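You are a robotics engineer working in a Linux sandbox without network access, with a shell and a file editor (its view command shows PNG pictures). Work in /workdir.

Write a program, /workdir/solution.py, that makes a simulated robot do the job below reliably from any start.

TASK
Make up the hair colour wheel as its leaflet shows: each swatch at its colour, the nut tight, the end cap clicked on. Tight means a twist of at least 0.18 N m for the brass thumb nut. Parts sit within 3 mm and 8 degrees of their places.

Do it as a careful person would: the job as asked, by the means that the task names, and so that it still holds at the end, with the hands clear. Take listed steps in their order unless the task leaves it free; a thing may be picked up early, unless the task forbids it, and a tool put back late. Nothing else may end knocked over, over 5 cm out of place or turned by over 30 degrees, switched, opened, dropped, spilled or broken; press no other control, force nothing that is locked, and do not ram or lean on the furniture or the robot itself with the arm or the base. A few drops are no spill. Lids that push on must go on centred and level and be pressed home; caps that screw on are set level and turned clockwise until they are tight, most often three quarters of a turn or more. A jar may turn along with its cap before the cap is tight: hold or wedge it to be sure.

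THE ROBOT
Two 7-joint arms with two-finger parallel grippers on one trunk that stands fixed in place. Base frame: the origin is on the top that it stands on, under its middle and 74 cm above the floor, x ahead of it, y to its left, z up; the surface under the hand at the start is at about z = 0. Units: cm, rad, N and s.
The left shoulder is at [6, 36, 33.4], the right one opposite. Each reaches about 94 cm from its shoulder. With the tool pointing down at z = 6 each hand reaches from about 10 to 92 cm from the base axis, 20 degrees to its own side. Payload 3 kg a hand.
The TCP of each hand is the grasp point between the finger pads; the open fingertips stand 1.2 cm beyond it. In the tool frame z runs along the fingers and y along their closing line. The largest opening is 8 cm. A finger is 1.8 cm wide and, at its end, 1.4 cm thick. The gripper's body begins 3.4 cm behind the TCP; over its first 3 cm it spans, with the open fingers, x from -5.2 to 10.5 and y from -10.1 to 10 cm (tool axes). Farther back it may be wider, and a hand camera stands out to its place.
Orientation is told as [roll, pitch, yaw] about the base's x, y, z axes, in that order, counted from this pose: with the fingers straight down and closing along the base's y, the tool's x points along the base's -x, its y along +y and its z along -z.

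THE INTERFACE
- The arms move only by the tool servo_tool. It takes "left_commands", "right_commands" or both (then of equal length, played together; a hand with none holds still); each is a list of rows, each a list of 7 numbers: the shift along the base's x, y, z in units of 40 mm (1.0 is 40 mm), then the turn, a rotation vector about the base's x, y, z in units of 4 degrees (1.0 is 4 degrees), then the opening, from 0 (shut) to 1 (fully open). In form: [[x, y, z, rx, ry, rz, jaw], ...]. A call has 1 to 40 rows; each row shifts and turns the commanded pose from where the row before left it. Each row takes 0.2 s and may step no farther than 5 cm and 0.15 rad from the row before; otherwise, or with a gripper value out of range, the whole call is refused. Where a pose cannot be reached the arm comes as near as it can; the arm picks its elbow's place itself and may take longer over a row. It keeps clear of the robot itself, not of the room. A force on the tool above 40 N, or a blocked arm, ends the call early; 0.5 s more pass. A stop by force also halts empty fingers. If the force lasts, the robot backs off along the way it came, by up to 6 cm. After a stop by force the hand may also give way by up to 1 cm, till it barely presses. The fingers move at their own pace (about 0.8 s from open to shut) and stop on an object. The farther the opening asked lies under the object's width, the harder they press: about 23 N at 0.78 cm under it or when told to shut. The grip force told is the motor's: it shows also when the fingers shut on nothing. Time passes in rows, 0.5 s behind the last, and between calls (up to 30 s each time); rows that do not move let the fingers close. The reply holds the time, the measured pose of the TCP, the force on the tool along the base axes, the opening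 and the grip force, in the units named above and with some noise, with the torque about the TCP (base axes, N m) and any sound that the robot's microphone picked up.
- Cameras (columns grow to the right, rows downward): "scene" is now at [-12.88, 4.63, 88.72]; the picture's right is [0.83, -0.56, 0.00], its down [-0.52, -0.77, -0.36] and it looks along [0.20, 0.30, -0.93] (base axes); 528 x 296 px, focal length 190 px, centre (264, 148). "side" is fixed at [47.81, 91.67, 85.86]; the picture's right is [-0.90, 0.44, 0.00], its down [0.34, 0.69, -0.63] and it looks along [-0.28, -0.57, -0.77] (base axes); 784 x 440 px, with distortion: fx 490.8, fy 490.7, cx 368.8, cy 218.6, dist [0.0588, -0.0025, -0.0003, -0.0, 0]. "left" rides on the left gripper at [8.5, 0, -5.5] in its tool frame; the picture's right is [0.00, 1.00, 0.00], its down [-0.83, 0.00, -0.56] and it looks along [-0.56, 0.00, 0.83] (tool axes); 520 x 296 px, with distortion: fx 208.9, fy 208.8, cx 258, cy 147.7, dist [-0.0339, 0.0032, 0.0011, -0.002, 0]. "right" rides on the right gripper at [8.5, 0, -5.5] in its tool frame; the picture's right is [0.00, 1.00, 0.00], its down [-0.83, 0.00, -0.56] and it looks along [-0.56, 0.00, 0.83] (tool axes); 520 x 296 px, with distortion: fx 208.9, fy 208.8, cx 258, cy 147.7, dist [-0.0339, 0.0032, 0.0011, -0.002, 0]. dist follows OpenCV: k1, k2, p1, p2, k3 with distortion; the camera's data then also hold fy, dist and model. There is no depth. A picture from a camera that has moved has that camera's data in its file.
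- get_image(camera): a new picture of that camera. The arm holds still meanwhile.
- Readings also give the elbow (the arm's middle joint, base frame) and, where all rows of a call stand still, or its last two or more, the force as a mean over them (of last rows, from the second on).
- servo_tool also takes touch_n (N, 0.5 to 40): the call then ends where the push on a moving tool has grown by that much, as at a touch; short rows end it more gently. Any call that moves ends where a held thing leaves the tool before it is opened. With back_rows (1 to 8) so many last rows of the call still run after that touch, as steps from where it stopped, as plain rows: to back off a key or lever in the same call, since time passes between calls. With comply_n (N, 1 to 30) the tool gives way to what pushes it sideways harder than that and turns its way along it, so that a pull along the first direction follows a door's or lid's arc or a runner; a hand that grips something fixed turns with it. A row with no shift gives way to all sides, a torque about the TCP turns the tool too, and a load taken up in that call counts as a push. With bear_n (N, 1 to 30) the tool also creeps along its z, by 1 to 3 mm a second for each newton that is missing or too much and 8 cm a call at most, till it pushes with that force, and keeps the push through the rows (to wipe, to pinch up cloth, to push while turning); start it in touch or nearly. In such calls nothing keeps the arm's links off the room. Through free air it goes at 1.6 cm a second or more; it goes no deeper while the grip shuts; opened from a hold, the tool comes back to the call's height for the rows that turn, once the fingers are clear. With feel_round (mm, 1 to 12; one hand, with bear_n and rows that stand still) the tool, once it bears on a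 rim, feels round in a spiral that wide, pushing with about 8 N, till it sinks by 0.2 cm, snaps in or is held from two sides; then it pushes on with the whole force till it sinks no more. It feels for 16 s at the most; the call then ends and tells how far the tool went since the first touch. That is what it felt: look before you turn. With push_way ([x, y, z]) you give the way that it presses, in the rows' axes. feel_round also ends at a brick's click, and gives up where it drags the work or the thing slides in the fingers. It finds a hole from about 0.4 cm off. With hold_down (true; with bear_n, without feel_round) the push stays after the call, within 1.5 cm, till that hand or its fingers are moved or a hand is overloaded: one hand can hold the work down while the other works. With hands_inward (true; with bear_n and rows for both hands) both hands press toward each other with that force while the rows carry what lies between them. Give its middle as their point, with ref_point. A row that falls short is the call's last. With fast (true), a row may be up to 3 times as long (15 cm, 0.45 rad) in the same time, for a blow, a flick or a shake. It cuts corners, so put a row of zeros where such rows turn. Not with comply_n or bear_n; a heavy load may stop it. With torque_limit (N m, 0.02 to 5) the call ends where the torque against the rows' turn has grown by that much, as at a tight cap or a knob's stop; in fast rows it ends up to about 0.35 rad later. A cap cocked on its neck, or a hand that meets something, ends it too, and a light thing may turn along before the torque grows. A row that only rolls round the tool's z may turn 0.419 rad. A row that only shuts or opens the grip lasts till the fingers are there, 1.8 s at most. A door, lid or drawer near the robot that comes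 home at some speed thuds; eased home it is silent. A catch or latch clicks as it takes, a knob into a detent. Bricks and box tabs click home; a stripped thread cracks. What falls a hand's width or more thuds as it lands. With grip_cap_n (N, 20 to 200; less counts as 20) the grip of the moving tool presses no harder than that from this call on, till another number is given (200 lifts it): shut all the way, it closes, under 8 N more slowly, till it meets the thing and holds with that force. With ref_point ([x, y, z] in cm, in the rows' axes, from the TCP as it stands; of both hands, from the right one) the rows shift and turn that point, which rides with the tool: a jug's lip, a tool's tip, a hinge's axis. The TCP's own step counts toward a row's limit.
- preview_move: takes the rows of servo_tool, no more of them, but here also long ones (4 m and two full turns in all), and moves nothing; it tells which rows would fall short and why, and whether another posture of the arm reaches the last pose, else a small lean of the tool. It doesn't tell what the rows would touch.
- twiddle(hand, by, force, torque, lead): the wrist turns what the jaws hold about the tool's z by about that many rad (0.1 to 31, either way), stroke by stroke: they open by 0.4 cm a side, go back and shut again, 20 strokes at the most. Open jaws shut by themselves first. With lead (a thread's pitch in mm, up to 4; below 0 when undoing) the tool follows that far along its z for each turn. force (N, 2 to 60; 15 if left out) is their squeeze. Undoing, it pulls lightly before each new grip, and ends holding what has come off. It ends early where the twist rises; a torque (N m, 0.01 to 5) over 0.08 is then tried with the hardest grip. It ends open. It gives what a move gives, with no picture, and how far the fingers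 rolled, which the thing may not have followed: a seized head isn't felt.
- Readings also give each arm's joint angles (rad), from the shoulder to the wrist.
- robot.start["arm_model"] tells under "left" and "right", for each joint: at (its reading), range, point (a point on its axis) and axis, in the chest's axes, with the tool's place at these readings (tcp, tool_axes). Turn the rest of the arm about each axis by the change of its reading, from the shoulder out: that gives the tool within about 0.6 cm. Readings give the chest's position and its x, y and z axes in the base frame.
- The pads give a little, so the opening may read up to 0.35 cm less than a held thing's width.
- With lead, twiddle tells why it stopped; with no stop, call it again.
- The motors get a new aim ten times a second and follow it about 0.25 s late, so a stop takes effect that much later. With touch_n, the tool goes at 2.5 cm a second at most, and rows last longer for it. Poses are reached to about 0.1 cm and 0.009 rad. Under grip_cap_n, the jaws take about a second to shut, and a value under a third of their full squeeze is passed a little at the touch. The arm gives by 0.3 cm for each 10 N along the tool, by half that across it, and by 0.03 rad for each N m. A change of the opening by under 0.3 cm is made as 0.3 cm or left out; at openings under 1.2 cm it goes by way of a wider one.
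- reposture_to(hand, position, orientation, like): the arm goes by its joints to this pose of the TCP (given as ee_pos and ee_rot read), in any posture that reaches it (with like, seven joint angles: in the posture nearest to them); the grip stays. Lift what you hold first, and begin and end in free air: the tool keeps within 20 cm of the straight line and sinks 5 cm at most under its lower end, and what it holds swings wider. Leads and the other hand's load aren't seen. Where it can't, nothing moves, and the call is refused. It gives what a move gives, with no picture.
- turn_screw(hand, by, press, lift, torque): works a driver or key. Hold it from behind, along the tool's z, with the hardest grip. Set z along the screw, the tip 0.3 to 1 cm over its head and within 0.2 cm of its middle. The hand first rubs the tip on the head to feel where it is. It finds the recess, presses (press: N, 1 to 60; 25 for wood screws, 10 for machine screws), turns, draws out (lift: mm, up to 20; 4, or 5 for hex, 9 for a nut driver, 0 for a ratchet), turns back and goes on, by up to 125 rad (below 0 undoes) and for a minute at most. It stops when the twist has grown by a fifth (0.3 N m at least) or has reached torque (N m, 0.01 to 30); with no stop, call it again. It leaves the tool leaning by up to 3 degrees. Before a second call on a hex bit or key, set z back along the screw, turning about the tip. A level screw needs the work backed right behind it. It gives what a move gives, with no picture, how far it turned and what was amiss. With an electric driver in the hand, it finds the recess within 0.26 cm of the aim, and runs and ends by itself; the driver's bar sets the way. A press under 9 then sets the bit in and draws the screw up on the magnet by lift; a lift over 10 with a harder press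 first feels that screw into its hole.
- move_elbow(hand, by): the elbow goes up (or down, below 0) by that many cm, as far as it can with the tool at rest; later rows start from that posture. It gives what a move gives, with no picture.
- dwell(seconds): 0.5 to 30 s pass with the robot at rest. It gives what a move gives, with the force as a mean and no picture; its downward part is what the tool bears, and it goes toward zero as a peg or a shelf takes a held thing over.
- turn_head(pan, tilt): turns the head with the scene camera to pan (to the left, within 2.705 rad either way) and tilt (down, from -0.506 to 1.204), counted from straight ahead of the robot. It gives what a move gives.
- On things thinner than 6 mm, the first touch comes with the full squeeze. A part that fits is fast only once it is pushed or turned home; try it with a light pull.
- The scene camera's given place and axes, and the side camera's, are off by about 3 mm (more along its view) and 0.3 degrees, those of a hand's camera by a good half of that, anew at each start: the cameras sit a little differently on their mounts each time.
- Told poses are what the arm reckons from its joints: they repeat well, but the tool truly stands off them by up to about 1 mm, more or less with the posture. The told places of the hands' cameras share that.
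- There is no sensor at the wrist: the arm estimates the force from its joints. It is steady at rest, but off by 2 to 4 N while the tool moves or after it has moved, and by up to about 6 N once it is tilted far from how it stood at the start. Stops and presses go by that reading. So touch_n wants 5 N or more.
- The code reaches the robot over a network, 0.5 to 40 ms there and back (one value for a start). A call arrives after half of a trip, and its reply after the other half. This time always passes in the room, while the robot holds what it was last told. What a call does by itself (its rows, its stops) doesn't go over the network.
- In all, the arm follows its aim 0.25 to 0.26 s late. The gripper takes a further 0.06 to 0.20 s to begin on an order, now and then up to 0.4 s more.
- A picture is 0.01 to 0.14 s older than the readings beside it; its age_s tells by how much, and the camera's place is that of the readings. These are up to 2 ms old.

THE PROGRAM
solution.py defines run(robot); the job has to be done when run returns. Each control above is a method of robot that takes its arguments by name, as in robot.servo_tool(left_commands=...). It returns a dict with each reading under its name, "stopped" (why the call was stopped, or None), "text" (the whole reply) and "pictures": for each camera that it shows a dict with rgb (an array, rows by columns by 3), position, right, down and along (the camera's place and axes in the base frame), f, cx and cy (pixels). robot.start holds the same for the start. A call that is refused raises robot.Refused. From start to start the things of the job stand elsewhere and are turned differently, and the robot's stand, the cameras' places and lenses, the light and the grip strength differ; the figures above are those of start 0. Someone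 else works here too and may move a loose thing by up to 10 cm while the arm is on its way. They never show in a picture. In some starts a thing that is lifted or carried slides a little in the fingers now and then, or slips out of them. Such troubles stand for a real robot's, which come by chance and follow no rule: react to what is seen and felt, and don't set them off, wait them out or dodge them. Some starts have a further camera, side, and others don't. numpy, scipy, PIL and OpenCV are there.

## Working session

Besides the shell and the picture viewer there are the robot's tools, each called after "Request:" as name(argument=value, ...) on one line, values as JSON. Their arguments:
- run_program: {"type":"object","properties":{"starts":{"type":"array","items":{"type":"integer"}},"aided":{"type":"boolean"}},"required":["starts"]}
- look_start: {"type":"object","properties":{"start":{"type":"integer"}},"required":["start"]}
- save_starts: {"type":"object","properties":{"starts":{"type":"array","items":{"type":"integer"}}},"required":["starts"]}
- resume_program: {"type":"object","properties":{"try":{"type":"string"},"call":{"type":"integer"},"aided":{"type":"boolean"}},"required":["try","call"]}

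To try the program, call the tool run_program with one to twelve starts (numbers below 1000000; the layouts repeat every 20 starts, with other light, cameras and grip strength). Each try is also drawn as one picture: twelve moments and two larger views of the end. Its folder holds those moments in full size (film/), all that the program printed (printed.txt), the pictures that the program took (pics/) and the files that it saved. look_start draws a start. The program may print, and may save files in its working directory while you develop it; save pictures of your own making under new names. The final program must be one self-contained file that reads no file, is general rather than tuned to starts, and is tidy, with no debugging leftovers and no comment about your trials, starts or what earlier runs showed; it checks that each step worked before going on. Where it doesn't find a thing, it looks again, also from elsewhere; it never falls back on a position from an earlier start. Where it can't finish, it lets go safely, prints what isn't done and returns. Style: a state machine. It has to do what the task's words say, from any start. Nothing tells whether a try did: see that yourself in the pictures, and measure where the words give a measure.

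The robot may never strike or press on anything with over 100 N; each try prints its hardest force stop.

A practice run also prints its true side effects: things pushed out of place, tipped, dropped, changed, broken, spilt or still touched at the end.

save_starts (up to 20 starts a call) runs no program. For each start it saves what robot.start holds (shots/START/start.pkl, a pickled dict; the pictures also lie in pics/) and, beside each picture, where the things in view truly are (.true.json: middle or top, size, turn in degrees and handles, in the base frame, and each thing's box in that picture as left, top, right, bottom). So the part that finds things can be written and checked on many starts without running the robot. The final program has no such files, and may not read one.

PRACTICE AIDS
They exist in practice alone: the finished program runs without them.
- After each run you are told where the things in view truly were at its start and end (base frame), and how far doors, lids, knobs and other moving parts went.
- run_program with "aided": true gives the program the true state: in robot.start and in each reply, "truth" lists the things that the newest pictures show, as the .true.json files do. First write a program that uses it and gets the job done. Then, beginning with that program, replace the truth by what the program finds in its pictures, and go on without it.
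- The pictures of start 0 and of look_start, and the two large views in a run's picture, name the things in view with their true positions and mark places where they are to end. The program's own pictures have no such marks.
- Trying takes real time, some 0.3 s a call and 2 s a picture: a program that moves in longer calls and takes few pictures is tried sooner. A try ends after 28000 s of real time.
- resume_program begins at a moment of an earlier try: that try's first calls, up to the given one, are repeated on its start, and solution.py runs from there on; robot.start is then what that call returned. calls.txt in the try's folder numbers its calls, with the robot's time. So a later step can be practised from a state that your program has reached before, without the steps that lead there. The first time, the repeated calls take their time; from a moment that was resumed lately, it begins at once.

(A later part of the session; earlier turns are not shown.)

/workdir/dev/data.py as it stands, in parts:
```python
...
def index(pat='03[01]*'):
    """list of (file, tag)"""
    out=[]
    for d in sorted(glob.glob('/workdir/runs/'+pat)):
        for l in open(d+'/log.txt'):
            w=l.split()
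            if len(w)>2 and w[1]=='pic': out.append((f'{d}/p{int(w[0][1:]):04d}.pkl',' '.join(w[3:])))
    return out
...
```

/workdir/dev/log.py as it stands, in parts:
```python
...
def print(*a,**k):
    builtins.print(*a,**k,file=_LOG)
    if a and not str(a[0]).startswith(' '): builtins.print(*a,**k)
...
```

```bash
cd /workdir; cat dev/mk.sh dev/log.py dev/watch.py dev/drop.py; cat dev/data.py dev/vis.py dev/dv.py dev/tile.py; ls runs | tail -20; cat dev/c.sh
```

```text
#!/bin/bash
cd /workdir; (cat src/[0-9]*.py; cat dev/log.py; cat) > solution.py; cat src/[0-9]*.py > dev/sol.py

import pickle, time, builtins
import threading, os, faulthandler
faulthandler.dump_traceback_later(2400, exit=True)
_LOG=open('log.txt','w',buffering=1)
def print(*a,**k):
    builtins.print(*a,**k,file=_LOG)
    if a and not str(a[0]).startswith(' '): builtins.print(*a,**k)
class Spy:
    """dev only: logs calls and saves pictures"""
    def __init__(s,r): s._r=r; s.start=r.start; s.Refused=r.Refused; s.n=0; s.last=r.start; s.tag=''
    def __getattr__(s,name):
        def f(**kw):
            s.n+=1
            try: r=getattr(s._r,name)(**kw)
            except s.Refused as e: print(f'  #{s.n} {name} REFUSED {e}',{k:np.round(v,2).tolist() for k,v in kw.items() if k in('position','orientation','like')}); raise
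            h=kw.get('hand') or ('left' if 'left_commands' in kw else 'right')
            if name=='get_image':
                pickle.dump((r['pictures'][kw['camera']],{k:v for k,v in s.last.items() if k not in('pictures','arm_model')}|{'truth':r.get('truth'),'tag':s.tag,'hand':kw['camera']}),open(f'p{s.n:04d}.pkl','wb')); print(f'  #{s.n} pic {kw["camera"]} {s.tag}')
            elif name=='preview_move':
                if 'short' in r['text']: print(f'  #{s.n} preview',r['text'])
            else:
                s.last=r
                ex=[l for l in r['text'].split('\n') if not l.startswith(('left_','right_','t:','chest','head','left joints','right joints','stops so far'))]
                o={k:(round(v,2) if isinstance(v,float) else v) for k,v in kw.items() if not k.endswith('commands') and k not in('hand','position','orientation','like')}
                dq=f" dq {np.abs(np.array(r[h+'_joint angles'])-kw['like']).max():.2f}" if 'like' in kw else ''
                print(f"  #{s.n} t{r['t']} {name[:5]} {h[0]} {o or ''} p{r[h+'_ee_pos']} r{r[h+'_ee_rot']} F{r[h+'_force']} T{r[h+'_ft_torque']} g{r[h+'_finger_gap']} q{np.round(r[h+'_joint angles'],1).tolist()}{dq} {' | '.join(ex)}".replace(', ',','))
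            return r
        return f
# dev only: the real Eyes, with the truth (if given) used for logging alone
def tname(n): return {'sleeve':'spacer sleeve','disc':'clamp disc','nut':'brass thumb nut','cap':'pink end cap'}.get(n,n+' hair swatch')
def tpose(part,t):
    a=np.radians(t['yaw']+90);p=np.array([*t['centre'][:2],t['foot_top_z'][0]])
    return Pose(p-2.2*heading(a),a) if part.is_swatch else Pose(p)
import inspect as _ins
_Eyes=Eyes
class Eyes(_Eyes):
    T={}
    def look(s,hand,empty=True):
        who=_ins.stack(0)[1].function;n=JOB.part.name if JOB.part else ''
        s.arms.robot.tag={'glance':'view','locate':'hover '+n,'locate_wheel':'wheel '+n,'astray':'inspect '+n}.get(who,who)
        r=s.arms.robot.get_image(camera=hand);s.now={t['name']:t for t in r.get('truth') or []};s.T=s.T|s.now
        t=s.now.get(tname(n))
        if t: print('     TRUE',s.arms.robot.tag,t['centre'],t['yaw'],t['tilt'],t['foot_top_z'])
        if t and t['tilt']>25 and (n,round(t['centre'][0]/3)) not in s.__dict__.setdefault('told',set()): s.told.add((n,round(t['centre'][0]/3)));print('!! tipped',n,t['centre'],t['tilt'],t['foot_top_z'])
        return s.develop(hand,r['pictures'][hand],empty)
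    def sort_out(s,S):
        C=super().sort_out(S)
        for p,c in C.items():
            t=s.T.get(tname(p.name));q=s.scene.loose[p];d=np.linalg.norm(c.picture.origin-q.place)
            if p==JOB.part: print('     SEEN',p.name,round(c.doubt,2),q.place.round(2),round(np.degrees(q.yaw)))
            if t:
                t=tpose(p,t);e=np.linalg.norm((q.place-t.place)[:2]);a=np.degrees(abs(wrap(q.yaw-t.yaw)))*p.is_swatch
                if e>(.3 if d<20 and p==JOB.part else 1) or a>12: print('!! missee',s.arms.robot.n,p.name,round(c.doubt,2),q.place.round(1),round(e,2),round(a),round(d))
        return C
    def locate(s,hand,part):
        print('     PLAN',JOB.plan);k=s.scene.loose[part];r=super().locate(hand,part);t=s.now.get(tname(part.name))
        if r is None and t and tpose(part,t).is_near(k): print('!! overlooked',s.arms.robot.n,part.name)
        return r
    def astray(s,hand,parts):
        A=super().astray(hand,parts);W=s.now.get('colour wheel base')
        for p in parts:
            t=s.now.get(tname(p.name))
            if not(W and t): continue
            h=p.home(Pose(np.array([*W['centre'][:2],0]),np.radians(W['yaw']+90)));d=(tpose(p,t).place-h.place)@rot_z(h.yaw)
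            if abs(d).max()>.25 or p in A or t['tilt']>3: print('!! seat',s.arms.robot.n,p.name,'astray' if p in A else 'passed',d.round(2),t['tilt'])
        return A
def run(robot):
    global JOB
    JOB=Job.__new__(Job);JOB.part=None;JOB.__init__(Spy(robot));t0=time.time()
    JOB.run()
    print('!! real',round(time.time()-t0),'sim',JOB.arms.reading['t'])
def run(robot):
    global JOB
    JOB=J=Job.__new__(Job);JOB.part=None;JOB.__init__(Spy(robot));rng=np.random.default_rng(int(abs(robot.start['truth'][0]['centre'][0])*100))
    J.start();J.survey();A=J.arms;W=J.scene.wheel.place;out=[]
    order=[SLEEVE,NUT,CAP,*rng.permutation(10).tolist()[:9],DISC]
    for k,p in enumerate(order):
        p=J.part=SWATCHES[p] if isinstance(p,int) else p
        for rep in range(1 if p.is_swatch or p==DISC else 2):
          try:
            if p not in J.scene.loose or from_pedestal(J.scene.loose[p].place)[0]<18: break
            pl=J.planner.plan(p,J.hand)
            if pl.grasp.drags: break
            J.plan=pl;J.approach();J.grasp()
            onw=(k%3==2 and p.is_swatch) or rep==1
            spot=W+rng.uniform(3,10)*heading(rng.uniform(0,7)) if onw else J.planner.free_spots(p,W)[rng.integers(40)]
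            z=rng.uniform(7,16)
            for _ in range(12):
                ax=Rotation.from_rotvec(rng.normal(0,.15,3)).as_matrix()@tool_axes(rng.uniform(0,7),pl.grasp.lean);path=[(spot+z*UP,ax)]*2
                if J.planner.cost(J.hand,path)<5: break
            A.go(J.hand,path);A.set_jaw(J.hand,8);J.offset=None
            for h in (30,19):
                J.look_from((np.clip(spot[0],16,38),spot[1],h),[J.hand]);J.eyes.glance(J.hand)
                t=J.eyes.now.get(tname(p.name))
                if not t: break
                spot=np.array(t['centre'])
            if t: out.append(f"{p.name}{'W' if onw else ''} z{z:.0f} tilt{t['tilt']} {t['foot_top_z']}");print('     DROP',p.name,t)
            else: out.append(p.name+' gone')
            J.eyes.fresh=[]
            if t: J.scene.loose[p]=tpose(p,t)
            if not t or t['tilt']>10 and t['tilt']<170 or p==CAP and t['tilt']>10: break
          except Setback as e:
            print('     ',e);J.offset=None;A.set_jaw(J.hand,4);J.back_off();break
    print('; '.join(out))
import glob,pickle,os,numpy as np
def index(pat='03[01]*'):
    """list of (file, tag)"""
    out=[]
    for d in sorted(glob.glob('/workdir/runs/'+pat)):
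        for l in open(d+'/log.txt'):
            w=l.split()
            if len(w)>2 and w[1]=='pic': out.append((f'{d}/p{int(w[0][1:]):04d}.pkl',' '.join(w[3:])))
    return out
def load(f): return pickle.load(open(f,'rb'))
from sol import *
from data import index,load
def pic(f):
    c,r=load(f);h=r['hand'];R=Rotation.from_euler('xyz',r[h+'_ee_rot']).as_matrix()@TOOL_DOWN
    P=Picture(c,np.array(r[h+'_ee_pos']),R,r[h+'_finger_gap']);P.r=r;P.hand=h;P.f=f;P.T={t['name']:t for t in r.get('truth') or []};return P
def crop(P,edges,sc=5,pad=10,col=(0,255,0),centre=None,half=None):
    u=P.project(edges);ok=(u[...,0]>-999).all(1);u=u[ok]
    if centre is None: lo=np.maximum(u.reshape(-1,2).min(0)-pad,0).astype(int);hi=(u.reshape(-1,2).max(0)+pad).astype(int)
    else: c=P.project(centre).astype(int);lo=np.maximum(c-half,0);hi=lo+2*half
    im=cv2.resize(P.data['rgb'][lo[1]:hi[1],lo[0]:hi[0],::-1],None,fx=sc,fy=sc,interpolation=cv2.INTER_CUBIC)
    for a,b in ((u-lo+.5)*sc-.5).round().astype(int): cv2.line(im,tuple(a),tuple(b),col,1)
    return im
import pickle,os
_M=pickle.load(open('mounts.pkl','rb')) if os.path.exists('mounts.pkl') else {}
def cal(f):
    P=pic(f);k=(f.split('/')[-2],P.hand)
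    if k not in _M:
        L=[pic(g) for g,t in index(k[0]) if t=='view' or t.startswith(('hover','check'))];L=[Q for Q in L if Q.hand==P.hand][:9]
        E=np.array([Q.mount_error() for Q in L]);_M[k]=np.median(E,0);pickle.dump(_M,open('mounts.pkl','wb'))
        if abs(E-_M[k]).max()>.12: print('mount outlier',k,(E-_M[k])[abs(E-_M[k]).max(1)>.12].round(2))
    P.origin=P.origin+P.axes@_M[k];P.hide_fingers();return P
def tname(n): return {'sleeve':'spacer sleeve','disc':'clamp disc','nut':'brass thumb nut','cap':'pink end cap'}.get(n,n+' hair swatch')
def tpose(part,t):
    a=np.radians(t['yaw']+90);p=np.array([*t['centre'][:2],t['foot_top_z'][0]])
    return Pose(p-2.2*heading(a),a) if part.is_swatch else Pose(p)
def twheel(P):
    W=P.T['colour wheel base'];return Pose(np.array([*W['centre'][:2],0]),np.radians(W['yaw']+90))
BY={p.name:p for p in PARTS}
np.set_printoptions(precision=3,suppress=True,linewidth=200)
from vis import *
from cam import H,V
import glob,sys
O=[]
for d in sorted(glob.glob('/workdir/runs/033*')):
    last=[]
    for l in open(d+'/log.txt'):
        w=l.split()
        if len(w)>2 and w[1]=='pic': last.append(f'{d}/p{int(w[0][1:]):04d}.pkl')
        if w and w[0]=='DROP':
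            P=cal(last[-1]);T=P.T[tname(w[1])]
            if T['tilt']<5 and T['foot_top_z'][0]<1: continue
            c=np.array(T['centre']);h=5 if w[1] in COLOURS else 3.2
            im=P.flat(P.data['rgb'],c,h,h/105)[0][::-1,::-1,::-1].copy();cv2.putText(im,f"{d[-3:]} {last[-1][-7:-4]} t{T['tilt']} y{T['yaw']:.0f}",(2,12),0,.42,(0,255,0));O.append(im)
O+=[O[0]*0]*(-len(O)%7)
cv2.imwrite('a.png',V(*[H(*O[i:i+7]) for i in range(0,len(O),7)]))
import sys,pickle,cv2,numpy as np
# tile.py out scale cols flip files...
out,sc,cols,flip=sys.argv[1],float(sys.argv[2]),int(sys.argv[3]),int(sys.argv[4])
ims=[]
for f in sys.argv[5:]:
    im=pickle.load(open(f,'rb'))[0]['rgb'][:,:,::-1] if f.endswith('pkl') else cv2.imread(f)
    if flip: im=im[::-1,::-1]
    im=cv2.resize(im,None,fx=sc,fy=sc,interpolation=cv2.INTER_CUBIC if sc>=1 else cv2.INTER_AREA)
    if ims: im=cv2.resize(im,ims[0].shape[1::-1])
    cv2.putText(im,f.split('/')[-1],(4,14),0,.45,(0,255,255),1)
    ims.append(im)
while len(ims)%cols: ims.append(ims[0]*0)
cv2.imwrite(out,np.vstack([np.hstack(ims[i:i+cols]) for i in range(0,len(ims),cols)]))
030_start18
030_start2
030_start4
030_start6
031_start0
031_start1
031_start11
031_start12
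031_start3
031_start5
031_start7
031_start9
032_start100
032_start101
032_start103
032_start105
033_start106
033_start109
033_start112
033_start118
#!/bin/bash
sed 's/ T\[[^]]*\]//; s/; the commanded pose.*//; s/the force on the tool changed by as much as was asked/TOUCH/; s/ (left hand)//; s/ (right hand)//; s/stopped in row/row/; s/{.touch_n.: 7.0}/tn/; s/np.float64//g; s/the force on the tool passed its limit at/LIMIT/' | { if [ -z "$1" ]; then sed 's/ q\[[^]]*\]//'; else cat; fi; } | cut -c1-${2:-200}
```

```bash
cd /workdir; cat src/[0-9]*.py | grep -v 'print("!!\|print("     SITS' > solution.py; python -c "import ast;ast.parse(open('solution.py').read())"; wc -l solution.py
```

```text
1636 solution.py
```

Request:
run_program(starts=[122,127,133,134])

```text
start 122: the program ran to its end; ended at 874 s after 430 calls; force stops 0; side effects: none; picture: runs/034_start122/film.png
truly, at the start (base frame, cm): colour wheel base middle [25.8, 40.8, 3.6], turned -95.0 degrees; black hair swatch middle [19.7, 22.1, 0.8], turned -130.0 degrees; brown hair swatch middle [21.1, 60.4, 0.8], turned 99.0 degrees; red hair swatch middle [30.5, 12.9, 0.8], turned -102.0 degrees; orange hair swatch middle [-3.0, 50.9, 0.8], turned 81.0 degrees; gold hair swatch middle [8.2, 10.7, 0.8], turned -62.0 degrees; white hair swatch middle [7.0, 64.6, 0.8], turned -90.0 degrees; grey hair swatch middle [5.2, 20.8, 0.8], turned -95.0 degrees; blue hair swatch middle [17.4, 65.6, 0.8], turned -96.0 degrees; green hair swatch middle [33.9, 69.1, 0.8], turned -150.0 degrees; purple hair swatch middle [31.6, 20.5, 0.8], turned -38.0 degrees; spacer sleeve middle [28.3, 85.8, 0.8], turned -125.0 degrees; clamp disc middle [35.5, -1.0, 0.8], turned 134.0 degrees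; brass thumb nut middle [14.9, 0.2, 0.7], turned -178.0 degrees; pink end cap middle [33.0, 75.7, 0.9], turned -2.0 degrees
truly, at the end (base frame, cm): colour wheel base middle [29.0, 41.5, 3.6], turned -95.0 degrees; black hair swatch middle [36.7, 40.8, 2.4], turned -95.0 degrees; brown hair swatch middle [34.8, 36.4, 2.4], turned -131.0 degrees; red hair swatch middle [30.8, 34.0, 2.4], turned -167.0 degrees; orange hair swatch middle [26.0, 34.4, 2.4], turned 156.0 degrees; gold hair swatch middle [22.4, 37.5, 2.4], turned 121.0 degrees; white hair swatch middle [21.3, 42.1, 2.4], turned 85.0 degrees; grey hair swatch middle [23.1, 46.4, 2.4], turned 49.0 degrees; blue hair swatch middle [27.2, 48.9, 2.4], turned 14.0 degrees; green hair swatch middle [31.9, 48.6, 2.4], turned -22.0 degrees; purple hair swatch middle [35.6, 45.4, 2.4], turned -59.0 degrees; spacer sleeve middle [29.0, 41.5, 2.4], turned 135.0 degrees; clamp disc middle [29.0, 41.5, 4.0], turned 73.0 degrees; brass thumb nut middle [29.0, 41.5, 5.5], turned -151.0 degrees; pink end cap middle [29.0, 41.5, 7.1], turned -82.0 degrees; thumb handle middle [16.2, -78.9, 0.8], turned 0.0 degrees
Done: the wheel is made up.

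start 127: the program ran to its end; ended at 816 s after 416 calls; force stops 0; side effects: none; picture: runs/034_start127/film.png
truly, at the start (base frame, cm): colour wheel base middle [31.0, 25.5, 3.6], turned -90.0 degrees; black hair swatch middle [25.4, 3.4, 0.8], turned -100.0 degrees; brown hair swatch middle [36.5, 46.1, 0.8], turned 169.0 degrees; red hair swatch middle [33.7, 0.5, 0.8], turned -160.0 degrees; orange hair swatch middle [22.2, 43.9, 0.8], turned 75.0 degrees; gold hair swatch middle [17.6, -7.1, 0.8], turned -169.0 degrees; white hair swatch middle [20.5, 63.9, 0.8], turned -125.0 degrees; grey hair swatch middle [6.1, 13.6, 0.8], turned 78.0 degrees; blue hair swatch middle [24.4, 55.9, 0.8], turned -45.0 degrees; green hair swatch middle [35.6, 58.1, 0.8], turned 70.0 degrees; purple hair swatch middle [34.3, 8.6, 0.8], turned 104.0 degrees; spacer sleeve middle [49.6, 53.8, 0.8], turned 96.0 degrees; clamp disc middle [6.3, -20.0, 0.8], turned -116.0 degrees; brass thumb nut middle [29.0, -15.4, 0.7], turned -143.0 degrees; pink end cap middle [13.7, 67.4, 0.9], turned 129.0 degrees; wheel leaflet middle [57.5, 21.1, 13.3], turned -84.0 degrees
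truly, at the end (base frame, cm): colour wheel base middle [31.0, 25.4, 3.6], turned -90.0 degrees; black hair swatch middle [38.7, 25.5, 2.4], turned -90.0 degrees; brown hair swatch middle [37.2, 20.9, 2.4], turned -126.0 degrees; red hair swatch middle [33.4, 18.1, 2.4], turned -162.0 degrees; orange hair swatch middle [28.6, 18.1, 2.4], turned 162.0 degrees; gold hair swatch middle [24.8, 20.9, 2.4], turned 126.0 degrees; white hair swatch middle [23.2, 25.4, 2.4], turned 90.0 degrees; grey hair swatch middle [24.7, 29.9, 2.4], turned 54.0 degrees; blue hair swatch middle [28.5, 32.7, 2.4], turned 18.0 degrees; green hair swatch middle [33.3, 32.7, 2.4], turned -18.0 degrees; purple hair swatch middle [37.1, 30.0, 2.4], turned -54.0 degrees; spacer sleeve middle [31.0, 25.5, 2.4], turned 176.0 degrees; clamp disc middle [31.0, 25.4, 4.0], turned -134.0 degrees; brass thumb nut middle [31.0, 25.4, 5.5], turned -83.0 degrees; pink end cap middle [31.0, 25.4, 7.1], turned -71.0 degrees
brown: it has slid in the fingers
disc: it has moved
Done: the wheel is made up.

start 133: the program ran to its end; ended at 1027 s after 409 calls; force stops 0; side effects: none; picture: runs/034_start133/film.png
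truly, at the start (base frame, cm): colour wheel base middle [34.2, -11.9, 3.6], turned -93.0 degrees; black hair swatch middle [24.8, -30.1, 0.8], turned 127.0 degrees; brown hair swatch middle [41.9, 6.8, 0.8], turned -8.0 degrees; red hair swatch middle [42.5, -37.8, 0.8], turned -104.0 degrees; orange hair swatch middle [22.4, 8.6, 0.8], turned -106.0 degrees; gold hair swatch middle [19.1, -37.3, 0.8], turned 62.0 degrees; white hair swatch middle [32.6, 25.0, 0.8], turned -133.0 degrees; grey hair swatch middle [11.0, -23.4, 0.8], turned 125.0 degrees; blue hair swatch middle [18.1, 17.9, 0.8], turned -103.0 degrees; green hair swatch middle [43.2, 21.1, 0.8], turned -12.0 degrees; purple hair swatch middle [33.6, -35.2, 0.8], turned 140.0 degrees; spacer sleeve middle [10.9, 1.2, 0.8], turned 84.0 degrees; clamp disc middle [28.9, -52.3, 0.8], turned -63.0 degrees; brass thumb nut middle [11.7, -49.2, 0.7], turned 12.0 degrees; pink end cap middle [37.4, 34.9, 0.9], turned -174.0 degrees; wheel leaflet middle [59.4, -9.5, 13.3], turned -90.0 degrees
truly, at the end (base frame, cm): colour wheel base middle [34.1, -11.8, 3.6], turned -94.0 degrees; black hair swatch middle [41.8, -12.4, 2.4], turned -93.0 degrees; brown hair swatch middle [40.1, -16.7, 2.4], turned -128.0 degrees; red hair swatch middle [36.1, -19.3, 2.4], turned -165.0 degrees; orange hair swatch middle [31.2, -19.0, 2.4], turned 158.0 degrees; gold hair swatch middle [27.5, -16.0, 2.4], turned 122.0 degrees; white hair swatch middle [26.4, -11.4, 2.4], turned 87.0 degrees; grey hair swatch middle [28.1, -6.9, 2.4], turned 51.0 degrees; blue hair swatch middle [32.2, -4.3, 2.4], turned 15.0 degrees; green hair swatch middle [36.9, -4.6, 2.4], turned -21.0 degrees; purple hair swatch middle [40.7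, -7.6, 2.4], turned -57.0 degrees; spacer sleeve middle [34.2, -11.9, 2.4], turned -25.0 degrees; clamp disc middle [34.1, -11.9, 4.0], turned -157.0 degrees; brass thumb nut middle [34.1, -11.8, 5.5], turned 161.0 degrees; pink end cap middle [37.4, 34.9, 0.9], turned -174.0 degrees
white: the right arm was stopped on its way: stopped (right hand): the held thing left the tool; the commanded pose is now the measured one
blue: it has slid in the fingers
disc: it is not in the fingers, which stand 0.0 cm apart
nut: it is not where it was
nut: the right arm was stopped on its way: stopped (right hand): the held thing left the tool; the commanded pose is now the measured one
nut: it does not come tight
Not done: nut, cap

start 134: the program ran to its end; ended at 889 s after 444 calls; force stops 0; side effects: none; picture: runs/034_start134/film.png
truly, at the start (base frame, cm): colour wheel base middle [29.3, 24.7, 3.6], turned 180.0 degrees; black hair swatch middle [32.7, 4.9, 0.8], turned 8.0 degrees; brown hair swatch middle [34.9, 42.9, 0.8], turned -131.0 degrees; red hair swatch middle [36.7, -6.6, 0.8], turned -98.0 degrees; orange hair swatch middle [18.7, 46.3, 0.8], turned -93.0 degrees; gold hair swatch middle [13.7, 2.8, 0.8], turned -26.0 degrees; white hair swatch middle [26.0, 60.6, 0.8], turned 92.0 degrees; grey hair swatch middle [24.9, 5.7, 0.8], turned -70.0 degrees; blue hair swatch middle [8.0, 51.2, 0.8], turned -15.0 degrees; green hair swatch middle [41.4, 56.0, 0.8], turned 10.0 degrees; purple hair swatch middle [40.4, 7.4, 0.8], turned -73.0 degrees; spacer sleeve middle [27.7, 56.1, 0.8], turned 102.0 degrees; clamp disc middle [52.4, -10.8, 0.8], turned 161.0 degrees; brass thumb nut middle [14.6, -7.7, 0.7], turned -152.0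 degrees; pink end cap middle [35.1, 70.5, 0.9], turned -141.0 degrees; wheel leaflet middle [57.3, 29.0, 13.3], turned -86.0 degrees
truly, at the end (base frame, cm): colour wheel base middle [29.2, 24.6, 3.6], turned 180.0 degrees; black hair swatch middle [29.2, 16.9, 2.4], turned 179.0 degrees; brown hair swatch middle [24.7, 18.4, 2.4], turned 144.0 degrees; red hair swatch middle [21.9, 22.3, 2.4], turned 108.0 degrees; orange hair swatch middle [21.9, 27.0, 2.4], turned 71.0 degrees; gold hair swatch middle [24.7, 30.9, 2.4], turned 36.0 degrees; white hair swatch middle [29.2, 32.3, 2.4], turned 0.0 degrees; grey hair swatch middle [33.7, 30.9, 2.4], turned -36.0 degrees; blue hair swatch middle [36.6, 27.0, 2.4], turned -72.0 degrees; green hair swatch middle [36.5, 22.2, 2.4], turned -109.0 degrees; purple hair swatch middle [33.7, 18.4, 2.4], turned -144.0 degrees; spacer sleeve middle [29.3, 24.6, 2.4], turned 151.0 degrees; clamp disc middle [29.2, 24.7, 4.0], turned -180.0 degrees; brass thumb nut middle [29.2, 24.6, 5.5], turned -51.0 degrees; pink end cap middle [29.2, 24.6, 7.1], turned -65.0 degrees
brown: it has slid in the fingers
white: it is not in the fingers, which stand 0.0 cm apart
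Done: the wheel is made up.
```

```bash
cd /workdir; ls runs/034_start133 runs/034_start133/pics | head -120 | tr '\n' ' '; tail -45 runs/034_start133/calls.txt | cut -c1-260
```

```text
runs/034_start133: calls.txt film film.png pics printed.txt solution.py  runs/034_start133/pics: 000_left.json 000_left.png 000_right.json 000_right.png 000_scene.json 000_scene.png 000_side.json 000_side.png 007_left.json 007_left.png 011_left.json 011_left.png 015_left.json 015_left.png 019_left.json 019_left.png 025_right.json 025_right.png 031_right.json 031_right.png 040_right.json 040_right.png 053_right.json 053_right.png 058_right.json 058_right.png 070_right.json 070_right.png 082_right.json 082_right.png 086_right.json 086_right.png 095_right.json 095_right.png 108_right.json 108_right.png 113_right.json 113_right.png 122_right.json 122_right.png 134_right.json 134_right.png 138_right.json 138_right.png 147_right.json 147_right.png 160_right.json 160_right.png 164_right.json 164_right.png 177_right.json 177_right.png 187_right.json 187_right.png 191_right.json 191_right.png 202_right.json 202_right.png 205_right.json 205_right.png 214_right.json 214_right.png 226_right.json 226_right.png 235_left.json 235_left.png 243_left.json 243_left.png 255_left.json 255_left.png 264_right.json 264_right.png 273_right.json 273_right.png 294_right.json 294_right.png 303_right.json 303_right.png 313_right.json 313_right.png 316_right.json 316_right.png 325_right.json 325_right.png 335_right.json 335_right.png 340_right.json 340_right.png 348_right.json 348_right.png 360_right.json 360_right.png 364_right.json 364_right.png 375_right.json 375_right.png 379_right.json 379_right.png 389_right.json 389_right.png 399_right.json 399_right.png 403_right.json 403_right.png 406_right.json 406_right.png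 409_right.json 409_right.png 421_right.json 421_right.png 424_right.json 361 567.3 s preview_move
362 568.7 s servo_tool
363 570.8 s servo_tool
364 571.7 s servo_tool
365 572.8 s servo_tool
366 574.7 s reposture_to
367 576.0 s reposture_to
368 577.9 s servo_tool
369 579.7 s reposture_to
370 581.0 s servo_tool
371 581.0 s get_image
372 583.4 s servo_tool
373 585.3 s reposture_to
374 585.3 s get_image
375 585.3 s preview_move
376 587.6 s servo_tool
377 589.6 s servo_tool
378 590.7 s servo_tool
379 592.0 s servo_tool
380 593.9 s reposture_to
381 595.6 s reposture_to
382 595.6 s get_image
383 595.9 s preview_move
384 597.0 s servo_tool
385 600.5 s servo_tool
386 651.9 s twiddle
387 653.0 s servo_tool
388 704.6 s twiddle
389 705.3 s servo_tool
390 757.4 s twiddle
391 758.3 s servo_tool
392 810.0 s twiddle
393 810.7 s servo_tool
394 862.1 s twiddle
395 862.8 s servo_tool
396 914.7 s twiddle
397 915.4 s servo_tool
398 966.4 s twiddle
399 967.1 s servo_tool
400 1017.9 s twiddle
401 1018.6 s servo_tool
402 1019.5 s servo_tool
403 1021.6 s reposture_to
404 1024.2 s reposture_to
405 1026.7 s reposture_to
```

View /workdir/runs/034_start133/film.png

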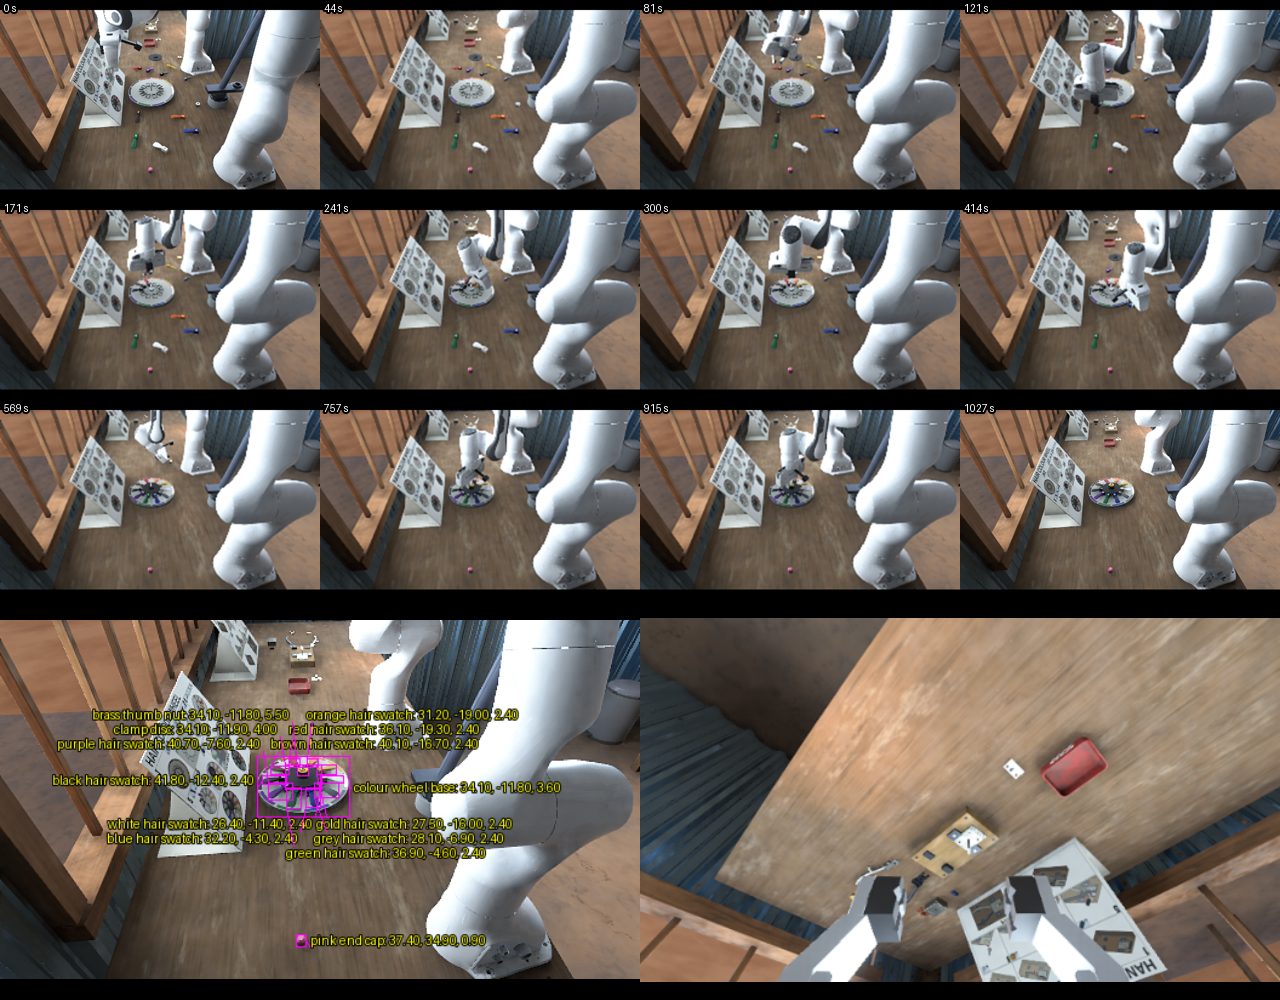

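```bash
cd /workdir; P=runs/034_start133/pics; python dev/tile.py a.png 1.2 2 1 $P/389_right.png $P/399_right.png $P/406_right.png $P/409_right.png $P/421_right.png $P/424_right.png; python - <<'E'
import cv2,glob
a=cv2.imread('/workdir/a.png');print(a.shape)
E
ls runs/034_start133/film
```

```text
(1065, 1248, 3)
00_0s.png
01_44s.png
02_81s.png
03_121s.png
04_171s.png
05_241s.png
06_300s.png
07_414s.png
08_569s.png
09_757s.png
10_915s.png
11_1027s.png
```

View /workdir/a.png

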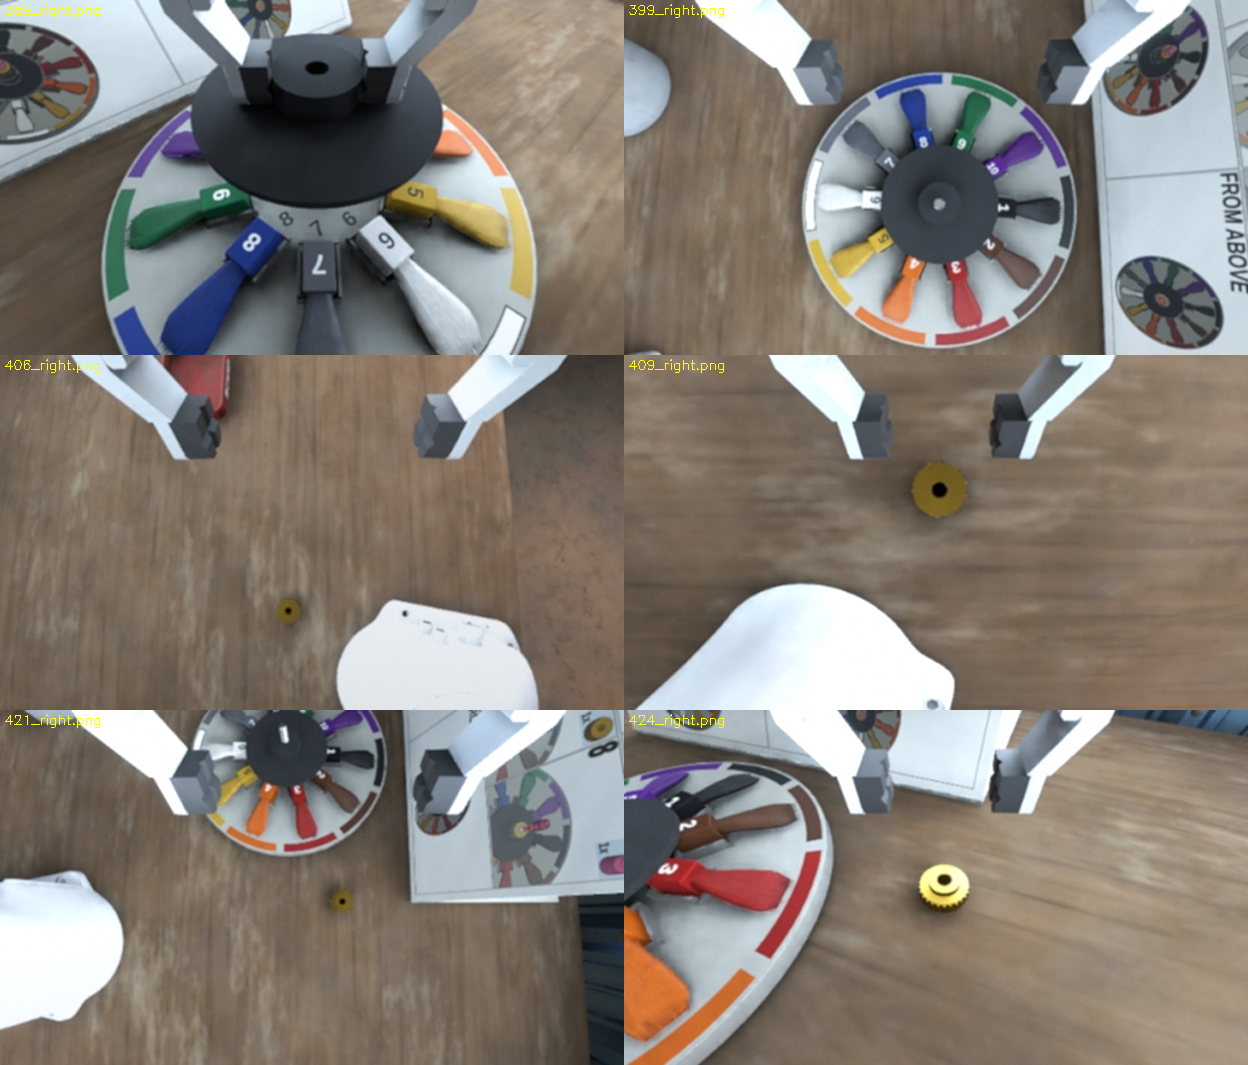

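```bash
cd /workdir; grep -h DROP runs/033*/log.txt | python -c "
import sys,ast
for l in sys.stdin:
    n=l.split()[1];t=ast.literal_eval(l[l.index('{'):])
    if t['tilt']>3 or t['foot_top_z'][0]>.5: print(n,t['centre'],t['size'],t['yaw'],t['tilt'],t['foot_top_z'],{k:v for k,v in t.items() if k not in('name','centre','size','yaw','tilt','foot_top_z','box','boxes')})
"; cd dev; python dv.py; cp a.png ../a.png
```

```text
cap [24.7, 26.0, 2.5] [1.7, 1.7, 1.7] -123.0 0 [1.6, 3.3] {}
white [15.4, 12.0, 2.4] [2.5, 6.8, 1.6] 177.0 1 [1.6, 3.2] {}
green [32.3, 16.4, 2.4] [2.5, 6.8, 1.6] 157.0 1 [1.6, 3.2] {}
nut [37.8, 24.7, 0.7] [2.8, 2.8, 1.4] 126.0 180 [0.0, 1.4] {}
nut [25.7, -12.4, 3.0] [2.8, 2.8, 1.4] 67.0 180 [2.3, 3.7] {}
cap [40.0, -22.1, 2.4] [1.7, 1.7, 1.7] 23.0 88 [1.3, 3.6] {}
green [31.1, -54.2, 0.5] [2.5, 6.8, 1.6] -6.0 164 [-1.2, 2.2] {}
red [26.0, -19.1, 2.8] [2.5, 6.8, 1.6] 166.0 8 [1.5, 4.1] {}
brown [27.8, -8.6, 2.5] [2.5, 6.8, 1.6] -99.0 166 [0.9, 4.2] {}
sleeve [28.5, 25.5, 2.4] [2.2, 2.2, 1.6] 85.0 0 [1.6, 3.2] {}
nut [47.1, -30.8, 0.7] [2.8, 2.8, 1.4] -29.0 180 [0.0, 1.4] {}
nut [36.3, 32.4, 2.3] [2.8, 2.8, 1.4] -32.0 180 [1.6, 3.0] {}
cap [34.6, 50.8, 0.8] [1.7, 1.7, 1.7] -113.0 88 [-0.3, 2.0] {}
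green [24.0, 6.7, 1.0] [2.5, 6.8, 1.6] 85.0 90 [-0.5, 2.6] {}
grey [36.8, 21.5, 3.0] [2.5, 6.8, 1.6] -125.0 87 [1.6, 4.3] {}
red [25.2, 17.4, 2.4] [2.5, 6.8, 1.6] -165.0 1 [1.6, 3.2] {}
white [42.7, 58.2, 0.5] [2.5, 6.8, 1.6] 35.0 164 [-1.2, 2.2] {}
nut [41.2, -31.8, 0.7] [2.8, 2.8, 1.4] 26.0 180 [0.0, 1.4] {}
nut [37.6, -4.8, 2.8] [2.8, 2.8, 1.4] 27.0 159 [1.4, 4.1] {}
orange [20.9, 0.3, 2.4] [2.5, 6.8, 1.6] -50.0 1 [1.6, 3.2] {}
purple [31.6, -5.5, 2.9] [2.5, 6.8, 1.6] -106.0 89 [1.6, 4.3] {}
```

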